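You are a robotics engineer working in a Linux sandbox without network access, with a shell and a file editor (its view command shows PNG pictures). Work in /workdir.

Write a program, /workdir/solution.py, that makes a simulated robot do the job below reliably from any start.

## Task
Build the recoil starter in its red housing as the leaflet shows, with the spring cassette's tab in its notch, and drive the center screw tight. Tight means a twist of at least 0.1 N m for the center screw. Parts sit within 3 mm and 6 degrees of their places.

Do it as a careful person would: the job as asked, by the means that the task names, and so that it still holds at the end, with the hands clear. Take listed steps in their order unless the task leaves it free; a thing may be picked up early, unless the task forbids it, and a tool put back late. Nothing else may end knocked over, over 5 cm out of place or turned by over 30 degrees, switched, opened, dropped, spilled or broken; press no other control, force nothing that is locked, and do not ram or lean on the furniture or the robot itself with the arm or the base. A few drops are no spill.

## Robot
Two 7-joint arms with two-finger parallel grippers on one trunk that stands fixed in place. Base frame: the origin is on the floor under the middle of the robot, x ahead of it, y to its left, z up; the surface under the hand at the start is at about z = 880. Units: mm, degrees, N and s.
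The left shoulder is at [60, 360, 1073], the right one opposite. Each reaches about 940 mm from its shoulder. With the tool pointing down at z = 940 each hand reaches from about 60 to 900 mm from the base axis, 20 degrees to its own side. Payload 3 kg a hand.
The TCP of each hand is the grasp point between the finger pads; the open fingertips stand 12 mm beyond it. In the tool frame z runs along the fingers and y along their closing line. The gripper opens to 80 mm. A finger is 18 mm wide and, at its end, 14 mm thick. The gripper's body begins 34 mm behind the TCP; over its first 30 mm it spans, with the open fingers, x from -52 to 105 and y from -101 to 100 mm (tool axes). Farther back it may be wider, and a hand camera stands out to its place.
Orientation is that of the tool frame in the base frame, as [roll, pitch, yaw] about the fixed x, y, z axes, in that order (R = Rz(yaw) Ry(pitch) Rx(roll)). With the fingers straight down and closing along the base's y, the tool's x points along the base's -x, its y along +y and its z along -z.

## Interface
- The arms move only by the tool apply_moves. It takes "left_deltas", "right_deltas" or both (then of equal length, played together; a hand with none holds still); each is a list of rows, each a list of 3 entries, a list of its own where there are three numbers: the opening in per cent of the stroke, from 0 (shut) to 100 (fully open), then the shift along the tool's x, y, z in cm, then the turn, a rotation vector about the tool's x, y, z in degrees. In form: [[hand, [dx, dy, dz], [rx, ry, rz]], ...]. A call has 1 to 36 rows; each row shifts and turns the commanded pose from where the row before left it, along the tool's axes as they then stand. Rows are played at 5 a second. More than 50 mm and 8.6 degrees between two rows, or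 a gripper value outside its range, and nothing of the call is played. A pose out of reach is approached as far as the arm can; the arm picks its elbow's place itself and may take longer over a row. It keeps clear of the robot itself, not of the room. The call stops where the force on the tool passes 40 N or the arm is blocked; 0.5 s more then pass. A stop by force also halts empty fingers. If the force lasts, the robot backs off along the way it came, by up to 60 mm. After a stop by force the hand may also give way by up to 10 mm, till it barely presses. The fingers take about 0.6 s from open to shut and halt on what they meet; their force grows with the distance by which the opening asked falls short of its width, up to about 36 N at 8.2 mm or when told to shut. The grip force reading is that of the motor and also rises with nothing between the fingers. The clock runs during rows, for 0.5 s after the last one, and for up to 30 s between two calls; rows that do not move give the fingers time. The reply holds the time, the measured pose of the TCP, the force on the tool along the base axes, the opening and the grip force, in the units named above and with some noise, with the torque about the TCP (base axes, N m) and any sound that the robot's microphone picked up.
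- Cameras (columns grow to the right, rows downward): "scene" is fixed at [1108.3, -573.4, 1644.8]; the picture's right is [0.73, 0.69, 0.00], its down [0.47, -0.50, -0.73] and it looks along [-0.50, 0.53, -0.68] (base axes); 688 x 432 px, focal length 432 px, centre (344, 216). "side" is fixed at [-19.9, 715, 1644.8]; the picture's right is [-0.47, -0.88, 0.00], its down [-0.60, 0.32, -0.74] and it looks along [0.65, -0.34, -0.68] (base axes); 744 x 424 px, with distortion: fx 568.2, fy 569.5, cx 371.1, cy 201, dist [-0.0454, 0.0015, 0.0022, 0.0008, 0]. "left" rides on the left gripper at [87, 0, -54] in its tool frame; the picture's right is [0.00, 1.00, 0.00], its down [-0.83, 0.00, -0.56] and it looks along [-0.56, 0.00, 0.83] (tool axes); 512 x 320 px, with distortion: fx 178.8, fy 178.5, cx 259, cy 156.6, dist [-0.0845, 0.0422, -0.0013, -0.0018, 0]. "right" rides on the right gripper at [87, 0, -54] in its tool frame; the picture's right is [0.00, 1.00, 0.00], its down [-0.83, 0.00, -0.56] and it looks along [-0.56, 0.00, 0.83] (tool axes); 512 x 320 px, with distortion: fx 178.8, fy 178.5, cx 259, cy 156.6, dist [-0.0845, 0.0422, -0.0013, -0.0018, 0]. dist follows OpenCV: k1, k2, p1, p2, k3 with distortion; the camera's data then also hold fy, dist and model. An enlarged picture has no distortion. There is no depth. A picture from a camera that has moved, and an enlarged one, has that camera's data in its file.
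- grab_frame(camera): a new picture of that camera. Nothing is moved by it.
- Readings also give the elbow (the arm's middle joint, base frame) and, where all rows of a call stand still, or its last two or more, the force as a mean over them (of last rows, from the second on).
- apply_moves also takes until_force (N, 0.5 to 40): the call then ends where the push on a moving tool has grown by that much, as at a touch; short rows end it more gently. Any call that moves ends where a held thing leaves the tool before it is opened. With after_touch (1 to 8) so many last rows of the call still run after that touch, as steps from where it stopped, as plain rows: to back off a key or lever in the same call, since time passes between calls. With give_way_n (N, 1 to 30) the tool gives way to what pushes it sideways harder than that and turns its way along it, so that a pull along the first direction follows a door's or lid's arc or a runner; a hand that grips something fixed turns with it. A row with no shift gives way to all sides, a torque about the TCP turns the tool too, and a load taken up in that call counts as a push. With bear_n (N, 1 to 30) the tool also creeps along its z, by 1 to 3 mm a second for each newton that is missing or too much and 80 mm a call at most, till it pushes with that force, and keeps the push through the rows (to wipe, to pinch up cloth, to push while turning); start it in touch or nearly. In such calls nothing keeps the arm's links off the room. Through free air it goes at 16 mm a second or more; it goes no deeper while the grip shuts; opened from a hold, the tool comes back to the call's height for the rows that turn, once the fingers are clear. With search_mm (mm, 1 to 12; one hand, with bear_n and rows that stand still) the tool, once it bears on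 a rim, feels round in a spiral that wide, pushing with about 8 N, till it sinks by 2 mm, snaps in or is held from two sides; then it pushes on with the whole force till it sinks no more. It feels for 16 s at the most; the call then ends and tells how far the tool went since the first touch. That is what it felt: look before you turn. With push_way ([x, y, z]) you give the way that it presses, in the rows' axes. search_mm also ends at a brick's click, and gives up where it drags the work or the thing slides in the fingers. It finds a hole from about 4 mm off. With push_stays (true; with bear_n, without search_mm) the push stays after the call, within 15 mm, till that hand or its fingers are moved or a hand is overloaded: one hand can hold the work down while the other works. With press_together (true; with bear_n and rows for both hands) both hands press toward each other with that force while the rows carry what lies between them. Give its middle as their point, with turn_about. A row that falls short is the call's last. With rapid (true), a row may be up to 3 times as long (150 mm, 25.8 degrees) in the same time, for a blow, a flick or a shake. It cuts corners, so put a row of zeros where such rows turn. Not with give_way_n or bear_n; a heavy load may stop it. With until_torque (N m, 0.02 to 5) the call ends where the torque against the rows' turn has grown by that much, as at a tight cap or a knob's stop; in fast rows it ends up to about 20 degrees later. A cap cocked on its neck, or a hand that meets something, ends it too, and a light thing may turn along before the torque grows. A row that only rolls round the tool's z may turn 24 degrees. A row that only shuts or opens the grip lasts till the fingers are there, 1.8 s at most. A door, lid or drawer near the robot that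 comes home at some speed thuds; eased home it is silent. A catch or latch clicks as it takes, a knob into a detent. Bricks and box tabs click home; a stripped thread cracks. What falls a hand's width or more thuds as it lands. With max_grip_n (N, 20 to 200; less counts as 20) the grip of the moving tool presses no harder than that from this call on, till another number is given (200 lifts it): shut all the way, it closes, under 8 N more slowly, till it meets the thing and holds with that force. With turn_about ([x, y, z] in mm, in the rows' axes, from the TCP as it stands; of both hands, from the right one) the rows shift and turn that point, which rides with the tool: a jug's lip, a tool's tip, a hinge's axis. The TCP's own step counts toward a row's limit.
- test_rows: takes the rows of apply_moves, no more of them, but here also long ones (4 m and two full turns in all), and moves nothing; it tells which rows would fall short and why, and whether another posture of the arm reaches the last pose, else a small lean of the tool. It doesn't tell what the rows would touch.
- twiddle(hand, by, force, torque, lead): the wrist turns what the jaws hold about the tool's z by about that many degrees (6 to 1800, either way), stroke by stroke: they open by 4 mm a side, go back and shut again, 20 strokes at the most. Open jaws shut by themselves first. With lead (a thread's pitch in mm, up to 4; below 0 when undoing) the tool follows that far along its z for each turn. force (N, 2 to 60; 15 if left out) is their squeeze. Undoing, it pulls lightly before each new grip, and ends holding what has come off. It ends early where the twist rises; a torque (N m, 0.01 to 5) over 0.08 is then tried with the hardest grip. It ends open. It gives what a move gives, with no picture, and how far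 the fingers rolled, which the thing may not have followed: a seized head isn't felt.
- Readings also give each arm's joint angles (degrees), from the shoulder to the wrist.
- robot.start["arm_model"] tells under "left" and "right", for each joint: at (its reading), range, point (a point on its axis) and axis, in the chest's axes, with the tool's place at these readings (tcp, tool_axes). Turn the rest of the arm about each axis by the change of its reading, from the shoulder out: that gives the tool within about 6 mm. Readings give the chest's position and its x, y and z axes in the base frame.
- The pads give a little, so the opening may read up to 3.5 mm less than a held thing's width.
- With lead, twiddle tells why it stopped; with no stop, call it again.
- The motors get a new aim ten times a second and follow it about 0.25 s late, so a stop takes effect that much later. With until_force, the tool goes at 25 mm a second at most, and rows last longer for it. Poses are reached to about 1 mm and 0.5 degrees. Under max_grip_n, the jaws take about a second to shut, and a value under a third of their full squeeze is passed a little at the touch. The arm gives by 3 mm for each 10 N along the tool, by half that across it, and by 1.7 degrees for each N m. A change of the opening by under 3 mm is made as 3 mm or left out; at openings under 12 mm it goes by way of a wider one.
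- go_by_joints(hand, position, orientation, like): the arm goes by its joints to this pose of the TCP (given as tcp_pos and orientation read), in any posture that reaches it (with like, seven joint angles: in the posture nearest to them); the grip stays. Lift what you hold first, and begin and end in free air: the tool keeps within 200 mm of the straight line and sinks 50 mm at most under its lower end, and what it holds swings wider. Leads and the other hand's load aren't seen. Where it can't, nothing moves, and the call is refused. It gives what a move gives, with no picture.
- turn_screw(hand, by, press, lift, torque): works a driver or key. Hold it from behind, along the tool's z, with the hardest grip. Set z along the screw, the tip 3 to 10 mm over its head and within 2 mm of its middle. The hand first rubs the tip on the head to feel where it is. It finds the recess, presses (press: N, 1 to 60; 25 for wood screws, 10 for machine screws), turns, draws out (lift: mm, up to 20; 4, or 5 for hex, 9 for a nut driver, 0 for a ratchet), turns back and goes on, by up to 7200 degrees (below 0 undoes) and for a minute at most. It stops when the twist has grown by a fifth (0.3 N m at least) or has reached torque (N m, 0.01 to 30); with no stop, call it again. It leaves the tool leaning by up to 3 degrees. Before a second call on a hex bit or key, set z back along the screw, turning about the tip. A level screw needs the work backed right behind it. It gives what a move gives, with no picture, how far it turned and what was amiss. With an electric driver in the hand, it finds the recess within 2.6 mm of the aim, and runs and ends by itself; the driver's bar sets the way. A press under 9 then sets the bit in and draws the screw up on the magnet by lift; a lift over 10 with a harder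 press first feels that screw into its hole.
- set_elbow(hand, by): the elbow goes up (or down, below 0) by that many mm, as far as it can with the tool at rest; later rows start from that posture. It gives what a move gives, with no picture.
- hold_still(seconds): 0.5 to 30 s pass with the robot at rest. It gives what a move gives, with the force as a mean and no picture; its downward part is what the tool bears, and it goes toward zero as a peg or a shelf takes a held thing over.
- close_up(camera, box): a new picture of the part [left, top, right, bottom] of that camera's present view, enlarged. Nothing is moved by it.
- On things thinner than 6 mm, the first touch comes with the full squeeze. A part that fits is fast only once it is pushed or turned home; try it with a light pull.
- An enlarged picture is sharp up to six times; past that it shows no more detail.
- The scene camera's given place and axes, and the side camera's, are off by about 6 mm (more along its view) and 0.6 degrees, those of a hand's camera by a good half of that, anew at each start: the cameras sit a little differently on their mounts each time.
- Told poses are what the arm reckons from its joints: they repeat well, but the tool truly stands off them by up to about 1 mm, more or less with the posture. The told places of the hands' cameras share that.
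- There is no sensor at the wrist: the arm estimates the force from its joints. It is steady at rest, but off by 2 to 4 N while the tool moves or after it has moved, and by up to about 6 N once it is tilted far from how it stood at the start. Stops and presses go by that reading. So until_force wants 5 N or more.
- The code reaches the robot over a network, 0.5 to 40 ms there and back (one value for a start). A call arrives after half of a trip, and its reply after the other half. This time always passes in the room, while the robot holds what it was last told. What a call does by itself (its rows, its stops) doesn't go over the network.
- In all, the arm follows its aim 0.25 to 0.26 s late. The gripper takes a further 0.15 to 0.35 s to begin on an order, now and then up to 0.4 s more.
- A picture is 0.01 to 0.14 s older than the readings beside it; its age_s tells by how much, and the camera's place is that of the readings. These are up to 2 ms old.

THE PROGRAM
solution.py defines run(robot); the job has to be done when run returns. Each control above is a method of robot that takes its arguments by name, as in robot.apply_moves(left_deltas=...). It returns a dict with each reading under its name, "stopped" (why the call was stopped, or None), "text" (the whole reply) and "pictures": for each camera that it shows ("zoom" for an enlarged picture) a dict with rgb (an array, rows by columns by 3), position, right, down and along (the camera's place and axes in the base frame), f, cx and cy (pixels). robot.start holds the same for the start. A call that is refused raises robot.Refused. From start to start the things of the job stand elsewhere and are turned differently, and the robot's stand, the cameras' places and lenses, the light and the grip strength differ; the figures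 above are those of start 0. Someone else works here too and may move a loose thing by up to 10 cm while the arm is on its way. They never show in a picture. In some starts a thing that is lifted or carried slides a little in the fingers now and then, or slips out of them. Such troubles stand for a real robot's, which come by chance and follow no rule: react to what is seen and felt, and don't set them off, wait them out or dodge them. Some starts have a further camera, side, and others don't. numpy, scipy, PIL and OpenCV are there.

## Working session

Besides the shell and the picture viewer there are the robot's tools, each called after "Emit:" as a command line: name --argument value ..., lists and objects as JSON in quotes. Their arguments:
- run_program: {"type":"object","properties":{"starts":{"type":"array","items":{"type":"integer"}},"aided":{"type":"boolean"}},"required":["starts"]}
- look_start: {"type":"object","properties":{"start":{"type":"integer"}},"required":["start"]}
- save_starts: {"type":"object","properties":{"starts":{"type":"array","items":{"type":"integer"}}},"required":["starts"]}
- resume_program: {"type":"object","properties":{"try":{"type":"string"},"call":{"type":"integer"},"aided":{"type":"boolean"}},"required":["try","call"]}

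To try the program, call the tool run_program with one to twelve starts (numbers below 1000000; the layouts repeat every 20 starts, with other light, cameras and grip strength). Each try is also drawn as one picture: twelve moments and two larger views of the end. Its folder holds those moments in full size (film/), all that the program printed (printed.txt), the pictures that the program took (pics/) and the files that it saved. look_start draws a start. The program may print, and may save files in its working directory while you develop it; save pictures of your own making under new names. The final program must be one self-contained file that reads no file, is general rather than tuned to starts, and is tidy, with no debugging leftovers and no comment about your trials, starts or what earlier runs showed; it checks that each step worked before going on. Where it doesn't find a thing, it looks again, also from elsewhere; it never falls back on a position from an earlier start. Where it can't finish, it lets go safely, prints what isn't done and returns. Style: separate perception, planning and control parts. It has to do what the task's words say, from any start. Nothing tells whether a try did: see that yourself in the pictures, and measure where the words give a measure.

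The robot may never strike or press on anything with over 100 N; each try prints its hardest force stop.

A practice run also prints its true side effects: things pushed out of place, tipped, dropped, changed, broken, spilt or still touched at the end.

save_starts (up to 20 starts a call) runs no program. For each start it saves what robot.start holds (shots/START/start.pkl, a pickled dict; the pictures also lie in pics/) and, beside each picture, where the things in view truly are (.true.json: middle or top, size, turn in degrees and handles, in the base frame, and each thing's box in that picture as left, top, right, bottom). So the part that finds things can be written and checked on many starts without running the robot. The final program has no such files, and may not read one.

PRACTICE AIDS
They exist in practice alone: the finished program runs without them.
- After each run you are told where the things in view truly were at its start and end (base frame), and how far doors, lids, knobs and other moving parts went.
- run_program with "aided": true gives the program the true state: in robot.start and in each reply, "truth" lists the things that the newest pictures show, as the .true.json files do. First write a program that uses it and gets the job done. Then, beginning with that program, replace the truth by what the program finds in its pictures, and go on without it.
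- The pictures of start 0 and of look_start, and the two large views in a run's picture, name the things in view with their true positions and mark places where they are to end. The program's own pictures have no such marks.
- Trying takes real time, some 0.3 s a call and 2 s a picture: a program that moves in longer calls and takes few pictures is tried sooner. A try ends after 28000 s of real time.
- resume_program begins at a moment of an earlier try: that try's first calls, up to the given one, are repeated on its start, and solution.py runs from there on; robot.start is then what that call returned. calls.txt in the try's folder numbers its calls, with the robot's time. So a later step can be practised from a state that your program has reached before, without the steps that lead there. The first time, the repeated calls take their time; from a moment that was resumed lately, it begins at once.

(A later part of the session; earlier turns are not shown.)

View /tmp/m.png

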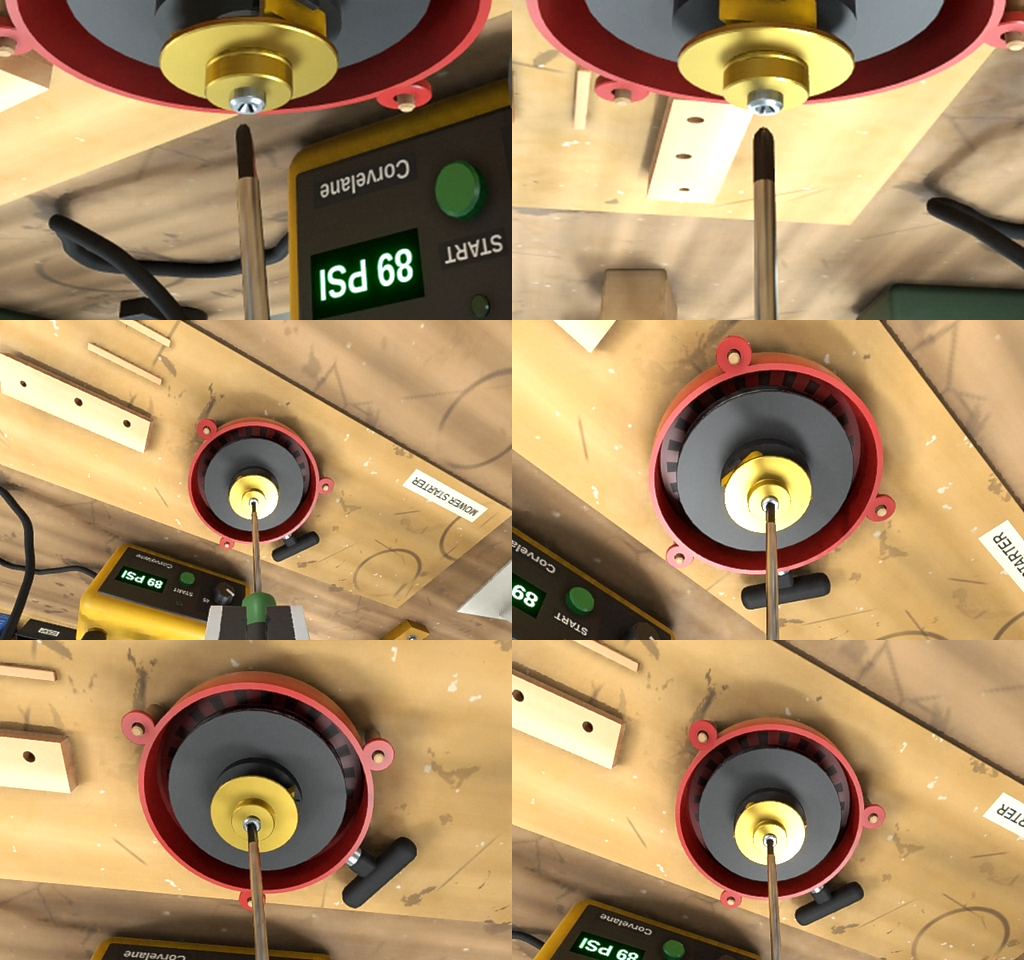

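```bash
cd /workdir; ls; ls dev dev/src; wc -l dev/src/*; ls runs | tail -15
```

```text
dev
mont.py
pics
runs
shots
solution.py
start0
dev:
ba1.pkl
ba2.pkl
base.py
bench.pkl
brief.sh
build.sh
c1.py
cal.pkl
cal0.pkl
carry.py
clean_v11.py
drops.py
dropset.py
ds.py
e1.py
e10.py
e2.py
e3.py
e4.py
e5.py
e6.py
e7.py
e8.py
e9.py
edit.py
ev.sh
fall.py
g1.py
g2.py
g3.py
g4.py
gaps.py
geo.py
hooks.py
lib.py
mkbench.py
mkdrop.sh
mkgap.sh
par.py
pecks.py
plans.py
resume.py
runbench.py
slides.py
src
src_v1
src_v10
src_v11
src_v2
src_v3
src_v4
src_v5
src_v6
src_v7
src_v8
src_v9
strokes.py
survey.py

dev/src:
a_geometry.py
b_models.py
c_vision.py
d_plan.py
e_control.py
   277 dev/src/a_geometry.py
   303 dev/src/b_models.py
   405 dev/src/c_vision.py
   632 dev/src/d_plan.py
   833 dev/src/e_control.py
  2450 total
062_start78
062_start79
062_start80
063_start81
063_start82
063_start83
063_start84
063_start85
063_start86
063_start87
063_start88
063_start89
063_start90
063_start91
063_start92
```

```bash
cd /workdir; cat dev/src/e_control.py
```

```text
# ---------------------------------------------------------------------------
# Control: the arms, and the steps of the job
# ---------------------------------------------------------------------------

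PATIENCE = 30     # for the setbacks in one step
LIKELY = 0.3      # a wide view's likeness that is worth a closer look
PLAUSIBLE = 0.42  # the support at which a thing may be what is looked for
DISTINCT = 0.56   # the support that no look-alike reaches
CERTAIN = 0.5     # the support at which a thing that is followed is believed to be there
FAINT = 0.35      # below this support, it is not where it was expected
ASIDES = (-55, 55)
OUT_OF_REACH = 'out of reach'
PECKS = np.vstack([np.zeros(3), 0.7 * heading(np.array([0, 120, 240])), 1.3 * heading(np.array([60, 180, 300]))])


class Setback(Exception):
    """Something went wrong that another attempt may mend."""
    weight = 1


class Stuck(Setback):
    """A thing cannot be found, or cannot be got at."""
    weight = 6

    def __init__(self, item, trouble):
        super().__init__(f'the {item.part.name} {trouble}')
        self.item = item


class Slid(Setback):
    """What a part is to go onto is not where it was."""

    def __init__(self, item):
        super().__init__(f'the {item.part.name} is no longer where it was')


class Unfinished(Exception):
    """The job cannot go on."""


class Body:
    """The robot, with the newest of each of its readings."""

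    def __init__(self, robot):
        self.robot, self.readings = robot, dict(robot.start)

    def call(self, control, **arguments):
        try:
            reply = getattr(self.robot, control)(**arguments)
        except self.robot.Refused as refusal:
            raise Setback(f'{control} was refused: {refusal}') from refusal
        self.readings.update(reply)
        return reply


@dataclass
class Hold:
    """What a hand holds: its pose in the tool frame, the opening on it, and where it came from."""
    item: Item
    frame: np.ndarray
    opening: float
    source: np.ndarray

    @property
    def least_opening(self):
        """A thing that shifts between the pads may let them close a little, but no farther than this."""
        return self.opening - max(4, self.opening / 4)


class Arm:
    """One arm with its gripper and its camera."""

    def __init__(self, body, side):
        self.body, self.side = body, side
        self.lens = body.robot.start['pictures'][side]
        self.told_mount = inverse(self.pose) @ camera_pose(self.lens)
        self.mount, self.white = self.told_mount, None
        self.aim, self.gap, self.hold = self.pose, self.opening, None

    def reading(self, name):
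        return self.body.readings[f'{self.side}_{name}']

    @property
    def pose(self):
        turn = Rotation.from_euler('xyz', self.reading('orientation'), degrees=True)
        return pose(self.reading('tcp_pos'), turn.as_rotvec(degrees=True))

    @property
    def opening(self):
        return self.reading('opening')

    @property
    def load(self):
        """Points all over what the hand holds, in the tool frame."""
        return placed(self.hold.frame, self.hold.item.part.shape.hull) if self.hold else np.zeros((0, 3))

    def row(self, shift=(0, 0, 0), turn=(0, 0, 0)):
        per_cent = min(100, 100 * self.gap / FULL_OPENING)
        return [float(per_cent), [float(value) / 10 for value in shift], [float(value) for value in turn]]

    def play(self, rows, end=None, **options):
        """Plays rows that lead to this end and tells why they stopped, if they did; a lost load is a setback."""
        reply = self.body.call('apply_moves', **{f'{self.side}_deltas': rows}, **options)
        end = self.aim if end is None else end
        short, off = OUT_OF_REACH in reply['text'], max(difference(end, self.pose)) > 4
        stopped = reply['stopped'] or (OUT_OF_REACH if short and off else None)
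        self.aim = self.pose if stopped or short or off or 'bear_n' in options else end
        if self.hold and (self.opening < self.hold.least_opening or 'left the tool' in (stopped or '')):
            item, self.hold = self.hold.item, None
            item.pose, item.fallen, item.whereabouts = None, True, origin(self.pose)
            self.grip(self.opening + SPARE)
            raise Setback(f'the {item.part.name} slipped out of the fingers')
        return stopped

    def move(self, *tools, step=40.0, swing=8.0, **options):
        """Goes through these tool poses in straight lines; the step and the swing are per row."""
        while tools:
            tools = [tool for leg in zip((self.aim, *tools), tools) for tool in between(*leg, step, swing)]
            chunk, tools = tools[:36], tools[36:]
            changes = [inverse(start) @ end for start, end in zip((self.aim, *chunk), chunk)]
            stopped = self.play([self.row(origin(change), turn_of(change)) for change in changes], chunk[-1], **options)
            if stopped:
                return stopped
        return None

    def shift(self, offset, **options):
        return self.move(shifted(self.aim, offset), **options)

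    def rise(self, height):
        """Goes straight up by this much, however hard the tool was pushed down before."""
        tool = shifted(self.pose, height * UP)
        for _ in range(3):
            if origin(self.pose)[2] < origin(tool)[2] - 4:
                self.move(tool, step=2)

    def settle(self, tool, point=FINGERTIP * UP):
        """Goes to a pose and works off the error at one point of the tool.

        Each correction comes with a small rise, which frees the joints' friction.
        """
        if self.move(tool, step=5, until_force=15):
            self.shift(5 * UP)
            raise Setback(f'the {self.side} hand met something')
        for _ in range(5):
            miss, turn = point_in(tool, point) - point_in(self.pose, point), turn_of(tool @ inverse(self.pose))
            if length(miss[:2]) < 0.25 and abs(miss[2]) < 0.6 and length(turn) < 0.6:
                break
            better = shifted(turned(self.aim, 0.7 * turn * (length(turn) > 0.3), point_in(self.aim, point)), 0.7 * miss)
            self.move(shifted(better, 3 * UP), better)
        if difference(self.pose, tool)[0] > 3:
            raise Setback(f'the {self.side} hand did not get to its place')
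        self.aim = tool

    def grip(self, gap, **options):
        """Opens or shuts the fingers and waits till they stand still."""
        self.gap = gap
        for _ in range(4):
            before = self.opening
            self.play([self.row()] * 3, **options)
            if abs(self.opening - before) < 0.3 or abs(self.opening - gap) < 1:
                break

    def pause(self):
        """Stands still for a moment, and so notices a lost load."""
        self.play([self.row()])

    def release(self, gap):
        self.hold = None
        self.grip(gap)

    def twiddle(self, turns, lead):
        """Turns what stands between the fingers; tells whether it became too hard."""
        reply = self.body.call('twiddle', hand=self.side, by=float(360 * turns), lead=lead, force=15)
        self.aim, self.gap = self.pose, self.opening
        return 'too hard' in reply['text']

    @property
    def wound_up(self):
        """Whether the upper arm has turned over, which leaves the shoulder little room to move."""
        return abs(self.reading('joint angles')[2]) > 75

    @property
    def overstretched(self):
        """Whether the elbow has gone through straight, from where rows cannot draw the arm in."""
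        return self.reading('joint angles')[3] < 15

    def go_by_joints(self, tool, posture):
        orientation = Rotation.from_matrix(tool[:3, :3]).as_euler('xyz', degrees=True)
        self.body.call('go_by_joints', hand=self.side, position=origin(tool).tolist(),
                       orientation=orientation.tolist(), like=posture)
        self.aim = self.pose

    def unwind(self, tool):
        """Goes to this pose in the posture that the arm had at first."""
        self.go_by_joints(tool, list(self.body.robot.start[f'{self.side}_joint angles']))

    def draw_in(self, tool):
        """Goes to this pose, a little nearer to the shoulder, whichever way the elbow is bent."""
        if self.move(tool, step=10) and self.overstretched:
            posture = list(self.reading('joint angles'))
            self.go_by_joints(tool, [*posture[:3], 60, *posture[4:]])

    @property
    def torque(self):
        """The twist on the hand about the vertical."""
        return self.reading('moment')[2]

    def picture(self, point, radius):
        """An enlarged picture of what is round a point."""
        local = point_in(inverse(self.pose @ self.mount), point)
        focal, depth = self.lens['f'], max(local[2], 20)
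        flat = np.clip(local[:2] / depth, -1.3, 1.3)
        k1, k2 = self.lens.get('dist', (0, 0))[:2]
        centre = [self.lens['cx'], self.lens['cy']] + focal * flat * (1 + k1 * flat @ flat + k2 * (flat @ flat) ** 2)
        size = np.array(self.lens['rgb'].shape[1::-1])
        half = size / 2 * np.clip(2 * radius * focal * np.hypot(1, flat[1]) / depth / size[1], 1 / 6, 1)
        centre = np.clip(centre, half, size - half)
        box = [int(round(value)) for value in (*(centre - half), *(centre + half))]
        return self.body.call('close_up', camera=self.side, box=box)['pictures']['zoom']

    @property
    def fingers(self):
        """The fingers, as things that block a view."""
        return [(finger_shape(self.opening), self.pose @ FINGER_AXES)]

    def view(self, point, radius):
        picture = self.picture(point, radius)
        return View(picture, camera_pose(picture) @ inverse(self.told_mount) @ self.mount, self.white, self.fingers)

    def calibrate(self):
        """Learns from the fingers how the camera sits; tells whether they showed well."""
        pictures, openings = [], []
        for gap, sides in ((76, (-44, 44)), (18, (0,))):
            self.grip(gap)
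            pictures += [self.picture(point_in(self.pose, (0, side, 2)), 16.5) for side in sides]
            openings += [self.opening] * len(sides)
        self.mount, self.white, support = calibrate(pictures, openings, self.told_mount)
        self.gap = FULL_OPENING
        return support > CERTAIN


class Crew:
    """Both arms, on routes over the kit and out of each other's way."""

    def __init__(self, robot):
        self.body, self.bench = Body(robot), Bench()
        self.planner = Planner(robot.start, self.bench)
        self.arms = {side: Arm(self.body, side) for side in self.planner.reach}

    def reach(self, arm):
        return self.planner.reach[arm.side]

    def other(self, arm):
        return next(other for other in self.arms.values() if other is not arm)

    def nearer(self, point):
        """Of the free arms, the one nearer to the point."""
        arm = self.arms[self.planner.nearer_arm(point)]
        return self.other(arm) if arm.hold else arm

    def cross(self, arm, tool):
        """Rises, crosses over to a tool pose and sinks to it; tells why it stopped, if it did."""
        route = self.reach(arm).route(arm.aim, tool, self.bench.ceiling, arm.load)
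        pace = {'step': 25, 'swing': 5} if arm.hold else {}
        for leg, options in ((route[:1], {'step': 15}), (route[1:-1], pace), (route[-1:], {'step': 10})):
            stopped = sum(difference(arm.aim, leg[-1])) > 1.5 and arm.move(*leg, **options)
            if stopped:
                return stopped
        return None

    def travel(self, arm, tool, alone=True):
        """Goes to a tool pose; where the arm falls short, it draws in and goes on from there."""
        if alone:
            self.park(self.other(arm), self.planner.intrudes(arm.side, tool))
        if alone and not arm.hold:
            self.unwind(arm)
        for _ in range(3):
            stopped = self.cross(arm, tool)
            if stopped != OUT_OF_REACH:
                break
            arm.draw_in(self.reach(arm).within(shifted(arm.aim, 10 * UP), 30))
            self.unwind(arm)
        if stopped:
            arm.shift(30 * UP, step=5)
            raise Setback(f'the {arm.side} hand was stopped on its way')

    def unwind(self, arm):
        """Gives a wound-up arm its plain posture again, well away from everything."""
        if arm.wound_up:
            retreat = self.planner.retreat(arm.side)
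            self.cross(arm, retreat)
            if origin(arm.pose)[2] > self.bench.level + 160:
                with suppress(Setback):
                    arm.unwind(retreat)

    def park(self, arm, far=False):
        places = [self.planner.parking(arm.side), self.planner.retreat(arm.side)][far:]
        if arm.hold:
            places = [self.planner.waiting(arm.side, arm.aim, arm.load)]
        if all(difference(arm.aim, place)[0] > 30 for place in places):
            self.travel(arm, places[0], alone=False)


class Scout:
    """Moves the cameras about, and keeps the bench's poses up to date."""

    def __init__(self, crew):
        self.crew, self.bench, self.planner = crew, crew.bench, crew.planner

    def calibrate(self):
        for arm in self.crew.arms.values():
            for yaw, lean in ((0, -30), (40, -10), (-40, -10)):
                self.crew.travel(arm, pointing_down(origin(self.planner.parking(arm.side)), yaw, lean), alone=False)
                if arm.calibrate():
                    break

    def views(self, arm, point, radii, height=CLEAR_HEIGHT, asides=ASIDES):
        """Views of a point, of each radius, from each side."""
        views = []
        for aside in np.subtract(asides, self.planner.beyond(point, SIDE_ROOM - np.ptp(asides) / 2)):
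            self.crew.travel(arm, self.planner.viewpoint(arm.side, point, height, aside))
            views += [arm.view(point, radius) for radius in radii]
        return views

    def overview(self, spot, radius=130):
        return self.views(self.crew.nearer(spot), spot, [radius], LOOKOUT_HEIGHT, [0])[0]

    def examine(self, item, frame, tidy):
        """Has a close look at what seems to be the item in this pose."""
        part, middle = item.part, point_in(frame, item.part.shape.middle)
        views = self.views(self.crew.nearer(middle), middle, [min(part.shape.radius + 15, 115)])
        found = identify(part, tidy, views, frame, self.bench.besides(item), self.bench.ground)
        if part is HOUSING:
            found.pose = oriented_housing(views, found.pose)
        if any(length(mirage - middle) < part.shape.radius + 20 for mirage in item.mirages):
            found.support -= 0.15
        found.support += 0.15 * self.bench.beside_reel(item, found.pose) - self.bench.is_twin(item, found.pose)
        return found

    def pick_out(self, item, views, tidy):
        """Examines what looks most like the item in these wide views; returns the best fit."""
        bench, best = self.bench, Fit(None, 0.0)
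        guesses = [pair for view in views
                   for pair in guess(item.part, tidy, view, bench.table, bench.besides(item), bench.ground)
< truncated lines 347-506 >
...ished(f'too much went wrong, and now {mishap}')

    def recover(self, mishap):
        """Frees the hands and finds the board again; that comes first if the board may have slid."""
        print(f'Trying again: {mishap}.')
        self.shaken = True
        if not isinstance(mishap, Slid):
            self.let_go()
        if self.bench.housing.pose is not None:
            self.scout.follow_board()
        self.let_go()

    def let_go(self):
        """Puts back whatever a hand still holds or, failing that, lays it down where the hand is."""
        for arm in self.crew.arms.values():
            with suppress(Setback):
                if arm.hold:
                    self.set_down(arm, arm.hold.source)
            with suppress(Setback):
                if arm.hold:
                    arm.shift((self.bench.table - lowest(arm.hold.item.part.shape, arm.pose @ arm.hold.frame)) * UP,
                              step=3, until_force=6)
                    self.release(arm)

    def withdraw(self):
        self.let_go()
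        for arm in self.crew.arms.values():
            with suppress(Setback):
                self.crew.park(arm)

    def find_kit(self):
        self.scout.calibrate()
        self.scout.survey()

    def close_on(self, arm, item, frame, plan, away, others, slack):
        """From a short way off: a last look at the item, then the fingers go round it and shut.

        Returns the item's pose as seen.
        """
        part = item.part
        views = [arm.view(point_in(frame, part.shape.middle), min(part.shape.radius + 10, 100))]
        seen = track(part.at_rest(frame), views, frame, others, slack)
        strayed = difference(seen.pose @ plan.grasp, frame @ plan.grasp)[0] > 6 + part.shape.radius / 25
        if seen.support < FAINT and views[0].unblocked(placed(frame, part.shape.core), others).mean() < 0.4:
            seen.pose = frame
        elif seen.support < FAINT or strayed:
            item.mirages.append(point_in(frame, part.shape.middle))
            raise Setback(f'the {part.name} is no longer where it was')
        tool = seen.pose @ plan.grasp
        item.refused.append(tool)
        arm.settle(shifted(tool, 14 * away))
        stopped = arm.move(tool, step=2, until_force=8)
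        if not stopped or difference(arm.pose, tool)[0] < 3:
            if stopped:
                arm.shift(away)
            arm.grip(0, max_grip_n=part.grip)
            if -plan.shrink < arm.opening - plan.width < 2:
                item.refused, item.mirages = [], []
                return seen.pose
            arm.grip(min(arm.opening, plan.width) + SPARE)
        arm.shift(15 * away, step=4)
        raise Setback(f'the fingers did not get a hold on the {part.name}')

    def take(self, item, plan):
        """Picks the item up as planned; returns the arm."""
        arm = self.crew.arms[plan.side]
        arm.gap, away = plan.width + SPARE, way_out(item.pose @ plan.grasp)
        item.refused.append(item.pose @ plan.grasp)
        self.crew.travel(arm, shifted(item.pose @ plan.grasp, APPROACH * away))
        item.refused.pop()
        slack = 1.2, 0.7, 0.5, 2 * bool(item.part.period)
        frame = self.close_on(arm, item, item.pose, plan, away, self.bench.besides(item), slack)
        arm.hold = Hold(item, inverse(arm.pose) @ frame, arm.opening, frame)
        item.pose, item.seated, item.doubtful, item.fallen = None, False, False, False
        item.home = frame if item.home is None else item.home
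        arm.shift(16 * UP, step=4)
        return arm

    def pass_on(self, giver, plan):
        """Holds the item out for the other hand, which takes it over; returns that arm."""
        hold, taker, onward = giver.hold, self.crew.other(giver), plan.onward
        shape = hold.item.part.shape
        self.crew.travel(giver, plan.goal @ inverse(hold.frame))
        frame = giver.pose @ hold.frame
        tool, taker.gap = frame @ onward.grasp, onward.width + SPARE
        self.crew.travel(taker, tool @ pose(-STAND_OFF * UP), alone=False)
        try:
            taker.move(tool @ pose(-APPROACH * UP), step=12)
            giver.pause()
            frame = self.close_on(taker, hold.item, frame, onward, -axis(tool), giver.fingers, (1.5, 1.5, 3, 3))
        except Setback:
            taker.move(tool @ pose(-STAND_OFF * UP), step=12)
            raise
        upright = moved_to(onward.goal, origin(hold.source))
        upright = shifted(upright, (lowest(shape, hold.source) - lowest(shape, upright)) * UP)
        taker.hold = Hold(hold.item, inverse(taker.pose) @ frame, taker.opening, upright)
        giver.release(plan.width + SPARE)
        giver.move(giver.aim @ pose(-20 * UP), step=4)
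        giver.move(giver.aim @ pose(-STAND_OFF * UP), step=15)
        return taker

    def release(self, arm):
        """Opens a little and rises off the item."""
        item = arm.hold.item
        item.pose, item.refused = arm.pose @ arm.hold.frame, []
        arm.release(arm.hold.opening + 7)
        arm.shift(15 * UP, step=4)

    def set_down(self, arm, frame):
        tool = frame @ inverse(arm.hold.frame)
        self.crew.travel(arm, shifted(tool, 18 * UP))
        arm.settle(shifted(tool, 14 * UP))
        arm.move(shifted(tool, -4 * UP), step=2, until_force=6)
        self.release(arm)

    def lay_out(self, item):
        """Lays the item back in its old place, or else out in the open; tells whether there was a way to."""
        fits_its_rack = item.part.standing is None or tilt_of(item.pose) < 10
        homeward = item.home is not None and not item.at_home() and fits_its_rack
        plan = homeward and self.planner.homing(item) or self.planner.removal(item)
        if plan:
            self.set_down(self.take(item, plan), plan.goal)
        return plan is not None

    def push_clear(self, item):
        """Pushes or drags the item toward the open with shut fingers; tells whether there was a way to."""
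        plan = self.planner.nudge(item)
        if plan is None:
            return False
        arm, start = self.crew.arms[plan.side], item.pose @ plan.grasp
        arm.gap = plan.width
        item.nudged.append(start)
        self.crew.travel(arm, shifted(start, APPROACH * UP))
        arm.settle(shifted(start, 14 * UP))
        if arm.move(start, step=2, until_force=8):
            arm.shift(-plan.press * UP)
        arm.shift(origin(plan.goal) - origin(item.pose), step=3, until_force=10)
        arm.shift(15 * UP, step=4)
        item.pose, item.whereabouts, item.refused = None, origin(plan.goal), []
        return True

    def get_at(self, item):
        """Finds the item, and pushes it elsewhere where the fingers keep failing on it."""
        self.scout.locate(item)
        if self.bench.beside_reel(item, item.pose):
            raise Stuck(item, 'has fallen in beside the reel')
        if len(item.refused) > 2 and self.push_clear(item):
            self.get_at(item)
        elif len(item.refused) > 4:
            item.refused = []
            raise Stuck(item, 'gives the fingers no hold')

    def move_aside(self, item):
        if not (self.lay_out(item) or self.push_clear(item)):
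            raise Stuck(item, 'cannot be taken as it lies')

    def fetch(self, item, planning):
        """Finds the item and picks it up, after moving it if it lies badly; returns the arm and the plan."""
        for _ in range(4):
            self.get_at(item)
            plan = planning(item)
            if plan:
                return self.take(item, plan), plan
            self.move_aside(item)
        raise Setback(f'the {item.part.name} still lies badly')

    def take_out(self, item):
        """Brings the item out of the housing, if it is in there."""
        for _ in range(4):
            if self.bench.may_be_inside(item):
                self.get_at(item)
            if not self.bench.may_be_inside(item):
                item.buried = False
                return
            self.move_aside(item)
        raise Setback(f'the {item.part.name} is still in the housing')

    def push_home(self, arm, goal):
        """Pushes the held item down, afresh from where it catches while that helps; returns how proud it stays."""
        heights = [origin(arm.pose @ arm.hold.frame)[2] - origin(goal)[2]]
        for _ in range(3):
            stopped = arm.shift(-(heights[-1] + 3.5) * UP, step=1.5, until_force=8)
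            heights.append(origin(arm.pose @ arm.hold.frame)[2] - origin(goal)[2])
            if not stopped or heights[-1] < 2 or heights[-2] - heights[-1] < 4:
                break
        return heights[-1]

    def insert(self, arm, goal):
        """Lines the held item up over its seat and pushes it home."""
        item = arm.hold.item
        self.crew.travel(arm, shifted(goal @ inverse(arm.hold.frame), (item.part.entry + 7) * UP))
        for count, peck in enumerate(PECKS):
            self.scout.measure_fit(arm)
            goal = item.goal(arm.pose @ arm.hold.frame)
            tool = shifted(goal @ inverse(arm.hold.frame), peck)
            arm.settle(shifted(tool, (item.part.entry + 3) * UP), origin(arm.hold.frame))
            proud = self.push_home(arm, goal)
            if proud < min(0.55 * item.part.entry, 2 + count / 2):
                arm.move(shifted(item.goal(goal, exact=True) @ inverse(arm.hold.frame), max(proud, 0) * UP), step=1)
                return
            arm.move(shifted(tool, (item.part.entry + 7) * UP), step=4)
        raise Setback(f'the {item.part.name} does not go in')

    def fit(self, item):
        """Brings one part to its seat, after clearing what is in its way, and checks that it sits there."""
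        for cover in self.bench.above(item):
            self.take_out(cover)
        if not item.untouched:
            self.scout.locate(item)
            if item.sits(shift=4.5, turn=8) and self.scout.confirm(item):
                return
        arm, plan = self.fetch(item, self.planner.delivery)
        if plan.onward:
            arm, plan = self.pass_on(arm, plan), plan.onward
        self.insert(arm, plan.goal)
        self.release(arm)
        if not self.scout.confirm(item):
            raise Setback(f'the {item.part.name} does not sit in its place')

    def dig_out(self):
        """Takes out all that is on the reel, the reel, and then what has fallen in beside it."""
        for item in sorted(self.bench.above(self.bench.cassette), key=lambda item: item.buried):
            self.take_out(item)

    def assemble(self, last):
        """Fits the parts that do not sit yet, in their order, up to this one."""
        steps = self.bench.steps
        try:
            if self.shaken:
                for item in self.bench.exposed:
                    self.scout.confirm(item)
                self.shaken = any(item.home is not None and not item.seated for item in steps)
            if any(item.buried for item in steps):
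                self.dig_out()
            for item in steps[:steps.index(last) + 1]:
                if not item.seated:
                    self.fit(item)
        except Stuck as stuck:
            stuck.item.forget_if_doubtful()
            stuck.item.buried |= self.bench.reel.seated and self.bench.may_be_inside(stuck.item)
            raise

    def run_in(self):
        """Turns the screw down with the fingers."""
        if not self.bench.screw.seated:
            self.assemble(self.bench.screw)
        arm = self.crew.nearer(self.bench.screw.middle)
        for _ in range(8):
            arm.gap = SCREW.jaws[0].width + SPARE
            self.crew.travel(arm, shifted(self.planner.over_screw(arm.side), 14 * UP))
            self.scout.refit_base(self.bench.screw, [arm.view(self.bench.plate.middle, 32)], self.bench.screw.pose)
            left, tool = self.bench.thread_left, self.planner.over_screw(arm.side)
            arm.settle(shifted(tool, 7 * UP))
            arm.move(tool, step=2, until_force=8)
            hard = arm.twiddle(min(left / PITCH + 0.7, 2.7), PITCH)
            arm.shift(12 * UP, step=4)
            self.bench.screw.pose = shifted(self.bench.screw.pose, -min(left, 2.7 * PITCH) * UP)
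            self.bench.screw.seated = self.scout.inspect(self.bench.screw)
            if not self.bench.screw.seated:
                raise Setback('the screw does not show in its hole')
            if self.bench.thread_left < (1.0 if hard else 0.3):
                return
        raise Unfinished('the screw does not run in')

    def tighten(self):
        arm, plan = self.fetch(self.bench.driver, lambda driver: self.planner.driving(driver.pose))
        for _ in range(8):
            self.stand_on_screw(arm, plan.goal)
            if self.stroke(arm):
                self.crew.park(self.crew.other(arm))
                return
        raise Setback('the screw does not get tight')

    def stand_on_screw(self, arm, goal):
        """Sets the held driver upright, with its tip on the middle of the screw's head."""
        self.crew.travel(arm, shifted(goal @ inverse(arm.hold.frame), 14 * UP), alone=False)
        for _ in range(4):
            self.scout.measure_bit(arm)
            miss = origin(goal) - origin(arm.pose @ arm.hold.frame)
            arm.settle(shifted(goal @ inverse(arm.hold.frame), 5 * UP), origin(arm.hold.frame))
            if length(miss[:2]) < 1.2:
                break
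        if not arm.shift(-18 * UP, step=1, until_force=6):
            raise Setback('the bit does not meet the screw')

    def stroke(self, arm):
        """Turns the driver on under a light push and lifts it off; tells whether the screw was tight."""
        tip, down = origin(arm.hold.frame).tolist(), (-UP @ arm.pose[:3, :3]).tolist()

        def turn(angle):
            rows = [arm.row(turn=np.multiply(down, angle / 4))] * 4 + [arm.row()] * 2
            arm.play(rows, turn_about=tip, bear_n=10, push_way=down)
            return arm.torque

        idle = loaded = turn(0)
        for _ in range(round(STROKE / 6)):
            loaded = turn(6)
            if loaded > idle + 2.2 * TIGHT:
                break
        turn(-6)
        arm.rise(15)
        return loaded - arm.torque > TIGHT

    def put_driver_back(self):
        driver = self.bench.driver
        self.let_go()
        for _ in range(3):
            self.scout.follow_board()
            self.scout.locate(driver)
            if driver.at_home():
                return
            arm, plan = self.fetch(driver, self.planner.homing)
            self.set_down(arm, plan.goal)
        raise Unfinished('the screwdriver does not stay in its place')


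def run(robot):
    builder = Builder(robot)
    steps = builder.steps()
    try:
        while steps:
            builder.persist(steps[0][1])
            del steps[0]
        print('The starter is built and its screw is tight.')
    except Exception as reason:
        print(f'Stopped: {reason}. Not done: {", ".join(name for name, _ in steps)}.')
    finally:
        builder.withdraw()
```

```bash
cd /workdir; sed -n 345,510p dev/src/e_control.py
```

```text
        guesses = [pair for view in views
                   for pair in guess(item.part, tidy, view, bench.table, bench.besides(item), bench.ground)
                   if pair[1] > LIKELY and self.planner.in_reach(point_in(pair[0], item.part.shape.middle))]
        for frame, _ in sorted(guesses, key=lambda pair: -pair[1])[:6]:
            with suppress(Setback):
                best = max(best, self.examine(item, frame, tidy))
            if best.support > DISTINCT:
                break
        return best

    def search(self, item, spots, tidy=False):
        """Looks over these spots until the item is found.

        The longer that takes, the less support will do; but a sighting far from where the item was lost counts less.
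        """
        item.pose, best = None, Fit(None, 0.0)
        for count, spot in enumerate(spots):
            with suppress(Setback):
                found = self.pick_out(item, [self.overview(spot)], tidy)
                if found.pose is not None and item.whereabouts is not None:
                    found.support -= np.clip((length((origin(found.pose) - item.whereabouts)[:2]) - 150) / 1500, 0, 0.1)
                best = max(best, found)
            if best.support > max(DISTINCT - 0.025 * count, PLAUSIBLE):
                item.pose, item.doubtful = best.pose, best.support < DISTINCT
                return
        item.mirages = []
        raise Stuck(item, 'is nowhere to be seen')

    def locate(self, item):
        """Finds the item where it was last seen, or else round about."""
        if item.seated and self.confirm(item):
            return
        if item.pose is not None:
            if not item.doubtful:
                item.whereabouts = item.middle
            found = self.examine(item, item.pose, item.untouched)
            stayed = length(point_in(found.pose, item.part.shape.middle) - item.middle) < 4
            if found.support > (PLAUSIBLE if stayed else DISTINCT):
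                item.pose = found.pose
                return
        centre = origin(self.bench.housing.pose) if item.whereabouts is None else item.whereabouts
        self.search(item, self.planner.lookouts(centre))

    def survey(self):
        """Finds the housing, and then what lies beside it, from large to small."""
        picture = self.crew.body.robot.start['pictures']['scene']
        hints = guess(HOUSING, True, View(picture, camera_pose(picture), np.full(3, 200)), TABLE_HEIGHT, [], [])
        spots = [origin(frame) for frame, _ in hints if self.planner.in_reach(origin(frame))]
        self.search(self.bench.housing, spots[:2] + self.planner.lookouts(self.planner.straight_ahead), True)
        views = [self.overview(origin(self.bench.housing.pose) + side * 200 * Y) for side in (1, -1)]
        for item in sorted(self.bench.items[1:], key=lambda item: -item.part.shape.radius):
            found = self.pick_out(item, views, True)
            item.pose = found.pose if found.support > PLAUSIBLE else None
        self.bench.share_out_pawls()

    def refit_base(self, item, views, frame):
        """Measures what the item sits on or is to sit on, with the item in this pose."""
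        base, others = item.base, [*self.bench.besides(item.base, item), (item.part.shape, frame)]
        slack = 1.5, 1.5, 0.3, 1.5 * bool(base.part.period)
        found = track(base.part.shape, views, levelled(base.pose), others, slack)
        if found.support < CERTAIN:
            raise Slid(base)
        self.bench.update_assembly(base, found.pose)

    def inspect(self, item):
        """Measures an item that was put on its seat, and what it sits on; tells whether it showed there."""
        part, housing, views = item.part, self.bench.housing, []
        for aside in ASIDES:
            pair = self.views(self.crew.nearer(item.middle), item.middle, (part.shape.radius + 10, 88), asides=[aside])
            align(pair, HOUSING.shape, housing.pose, self.bench.besides(housing))
            views += pair
        if item.base is not housing:
            self.refit_base(item, views, item.pose)
        others = self.bench.besides(item)
        found = track(part.at_rest(item.pose), views, item.pose, others, (1.5, 2, 2, 3 * bool(part.period)))
        found = respun(part, views, found, others)
        item.pose = found.pose
        return found.support > CERTAIN

    def confirm(self, item):
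        """Looks whether the item sits in its place."""
        item.seated = True
        try:
            item.seated = self.inspect(item) and item.sits()
        except Setback:
            item.seated = False
        return item.seated

    def follow_board(self):
        """Looks whether the housing is still where it was; if not, the whole board has slid."""
        before = self.bench.housing.pose
        for spot in self.planner.lookouts(origin(before)):
            frame = slid_housing(self.overview(spot, 190), moved_to(before, spot))
            views = self.views(self.crew.nearer(origin(frame)), origin(frame) + 30 * UP, [100])
            found = track(RIM, views, frame, [], (3, 0.5, 0.1, 3))
            if found.support > FAINT:
                break
        else:
            raise Stuck(self.bench.housing, 'is nowhere to be seen')
        if found.support > CERTAIN and sum(difference(found.pose, before)) > 3:
            change = found.pose @ inverse(before)
            self.bench.move_board(change)
            for hold in filter(None, (arm.hold for arm in self.crew.arms.values())):
                hold.source = change @ hold.source

    def measure_fit(self, arm):
        """With an item held over its seat, measures both."""
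        item = arm.hold.item
        frame = arm.pose @ arm.hold.frame
        seat = np.r_[item.base.middle[:2], origin(item.goal(frame))[2]]
        views = [arm.view(origin(frame), max(item.part.shape.radius + 8, 22)),
                 arm.view(seat, min(item.base.part.shape.radius + 5, 85))]
        slack = 1.2, 1, 2, 2 * bool(item.part.period)
        found = track(item.part.shape, views, frame, self.bench.besides(item), slack)
        if found.support > FAINT:
            arm.hold.frame = inverse(arm.pose) @ found.pose
        self.refit_base(item, views, arm.pose @ arm.hold.frame)

    def measure_bit(self, arm):
        """With the other hand's camera, measures the held driver's tip against the screw's head."""
        helper, plate, screw = self.crew.other(arm), self.bench.plate, self.bench.screw
        frame, views = arm.pose @ arm.hold.frame, []
        for tool in self.planner.side_views(helper.side, screw.middle):
            self.crew.travel(helper, tool, alone=False)
            views.append(helper.view(origin(frame) + 8 * UP, 38))
            if not align(views[-1:], PLATE.shape, plate.pose, [(SCREW.standing, screw.pose)]):
                raise Slid(plate)
            align(views[-1:], SCREW.standing, screw.pose, [], 0.3)
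        bit = track(DRIVER.shape, views, frame, [], (4, 2, 1.5, 0))
        if bit.support < FAINT:
            raise Setback('the bit does not show over the screw')
        pads = point_in(frame, DRIVING_JAW.point)
        frame = turned(frame, swing(origin(frame) - pads, origin(bit.pose) - pads), pads)
        arm.hold.frame = inverse(arm.pose) @ moved_to(frame, origin(bit.pose))


class Builder:
    """The steps of the job."""

    def __init__(self, robot):
        self.crew = Crew(robot)
        self.bench, self.planner, self.scout = self.crew.bench, self.crew.planner, Scout(self.crew)
        self.shaken = False

    def steps(self):
        """What is to be done, in order: its name and the method that does it."""
        return [('find the kit', self.find_kit),
                *((f'fit the {item.part.name}', partial(self.assemble, item)) for item in self.bench.steps),
                ('run the screw in', self.run_in),
                ('drive the screw tight', self.tighten),
                ('put the screwdriver back', self.put_driver_back)]

    def persist(self, step):
        patience, mishap = PATIENCE, None
        while patience > 0:
            try:
                if mishap:
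                    self.recover(mishap)
                return step()
            except Setback as setback:
                patience, mishap = patience - setback.weight, setback
        raise Unfinished(f'too much went wrong, and now {mishap}')

    def recover(self, mishap):
        """Frees the hands and finds the board again; that comes first if the board may have slid."""
        print(f'Trying again: {mishap}.')
```

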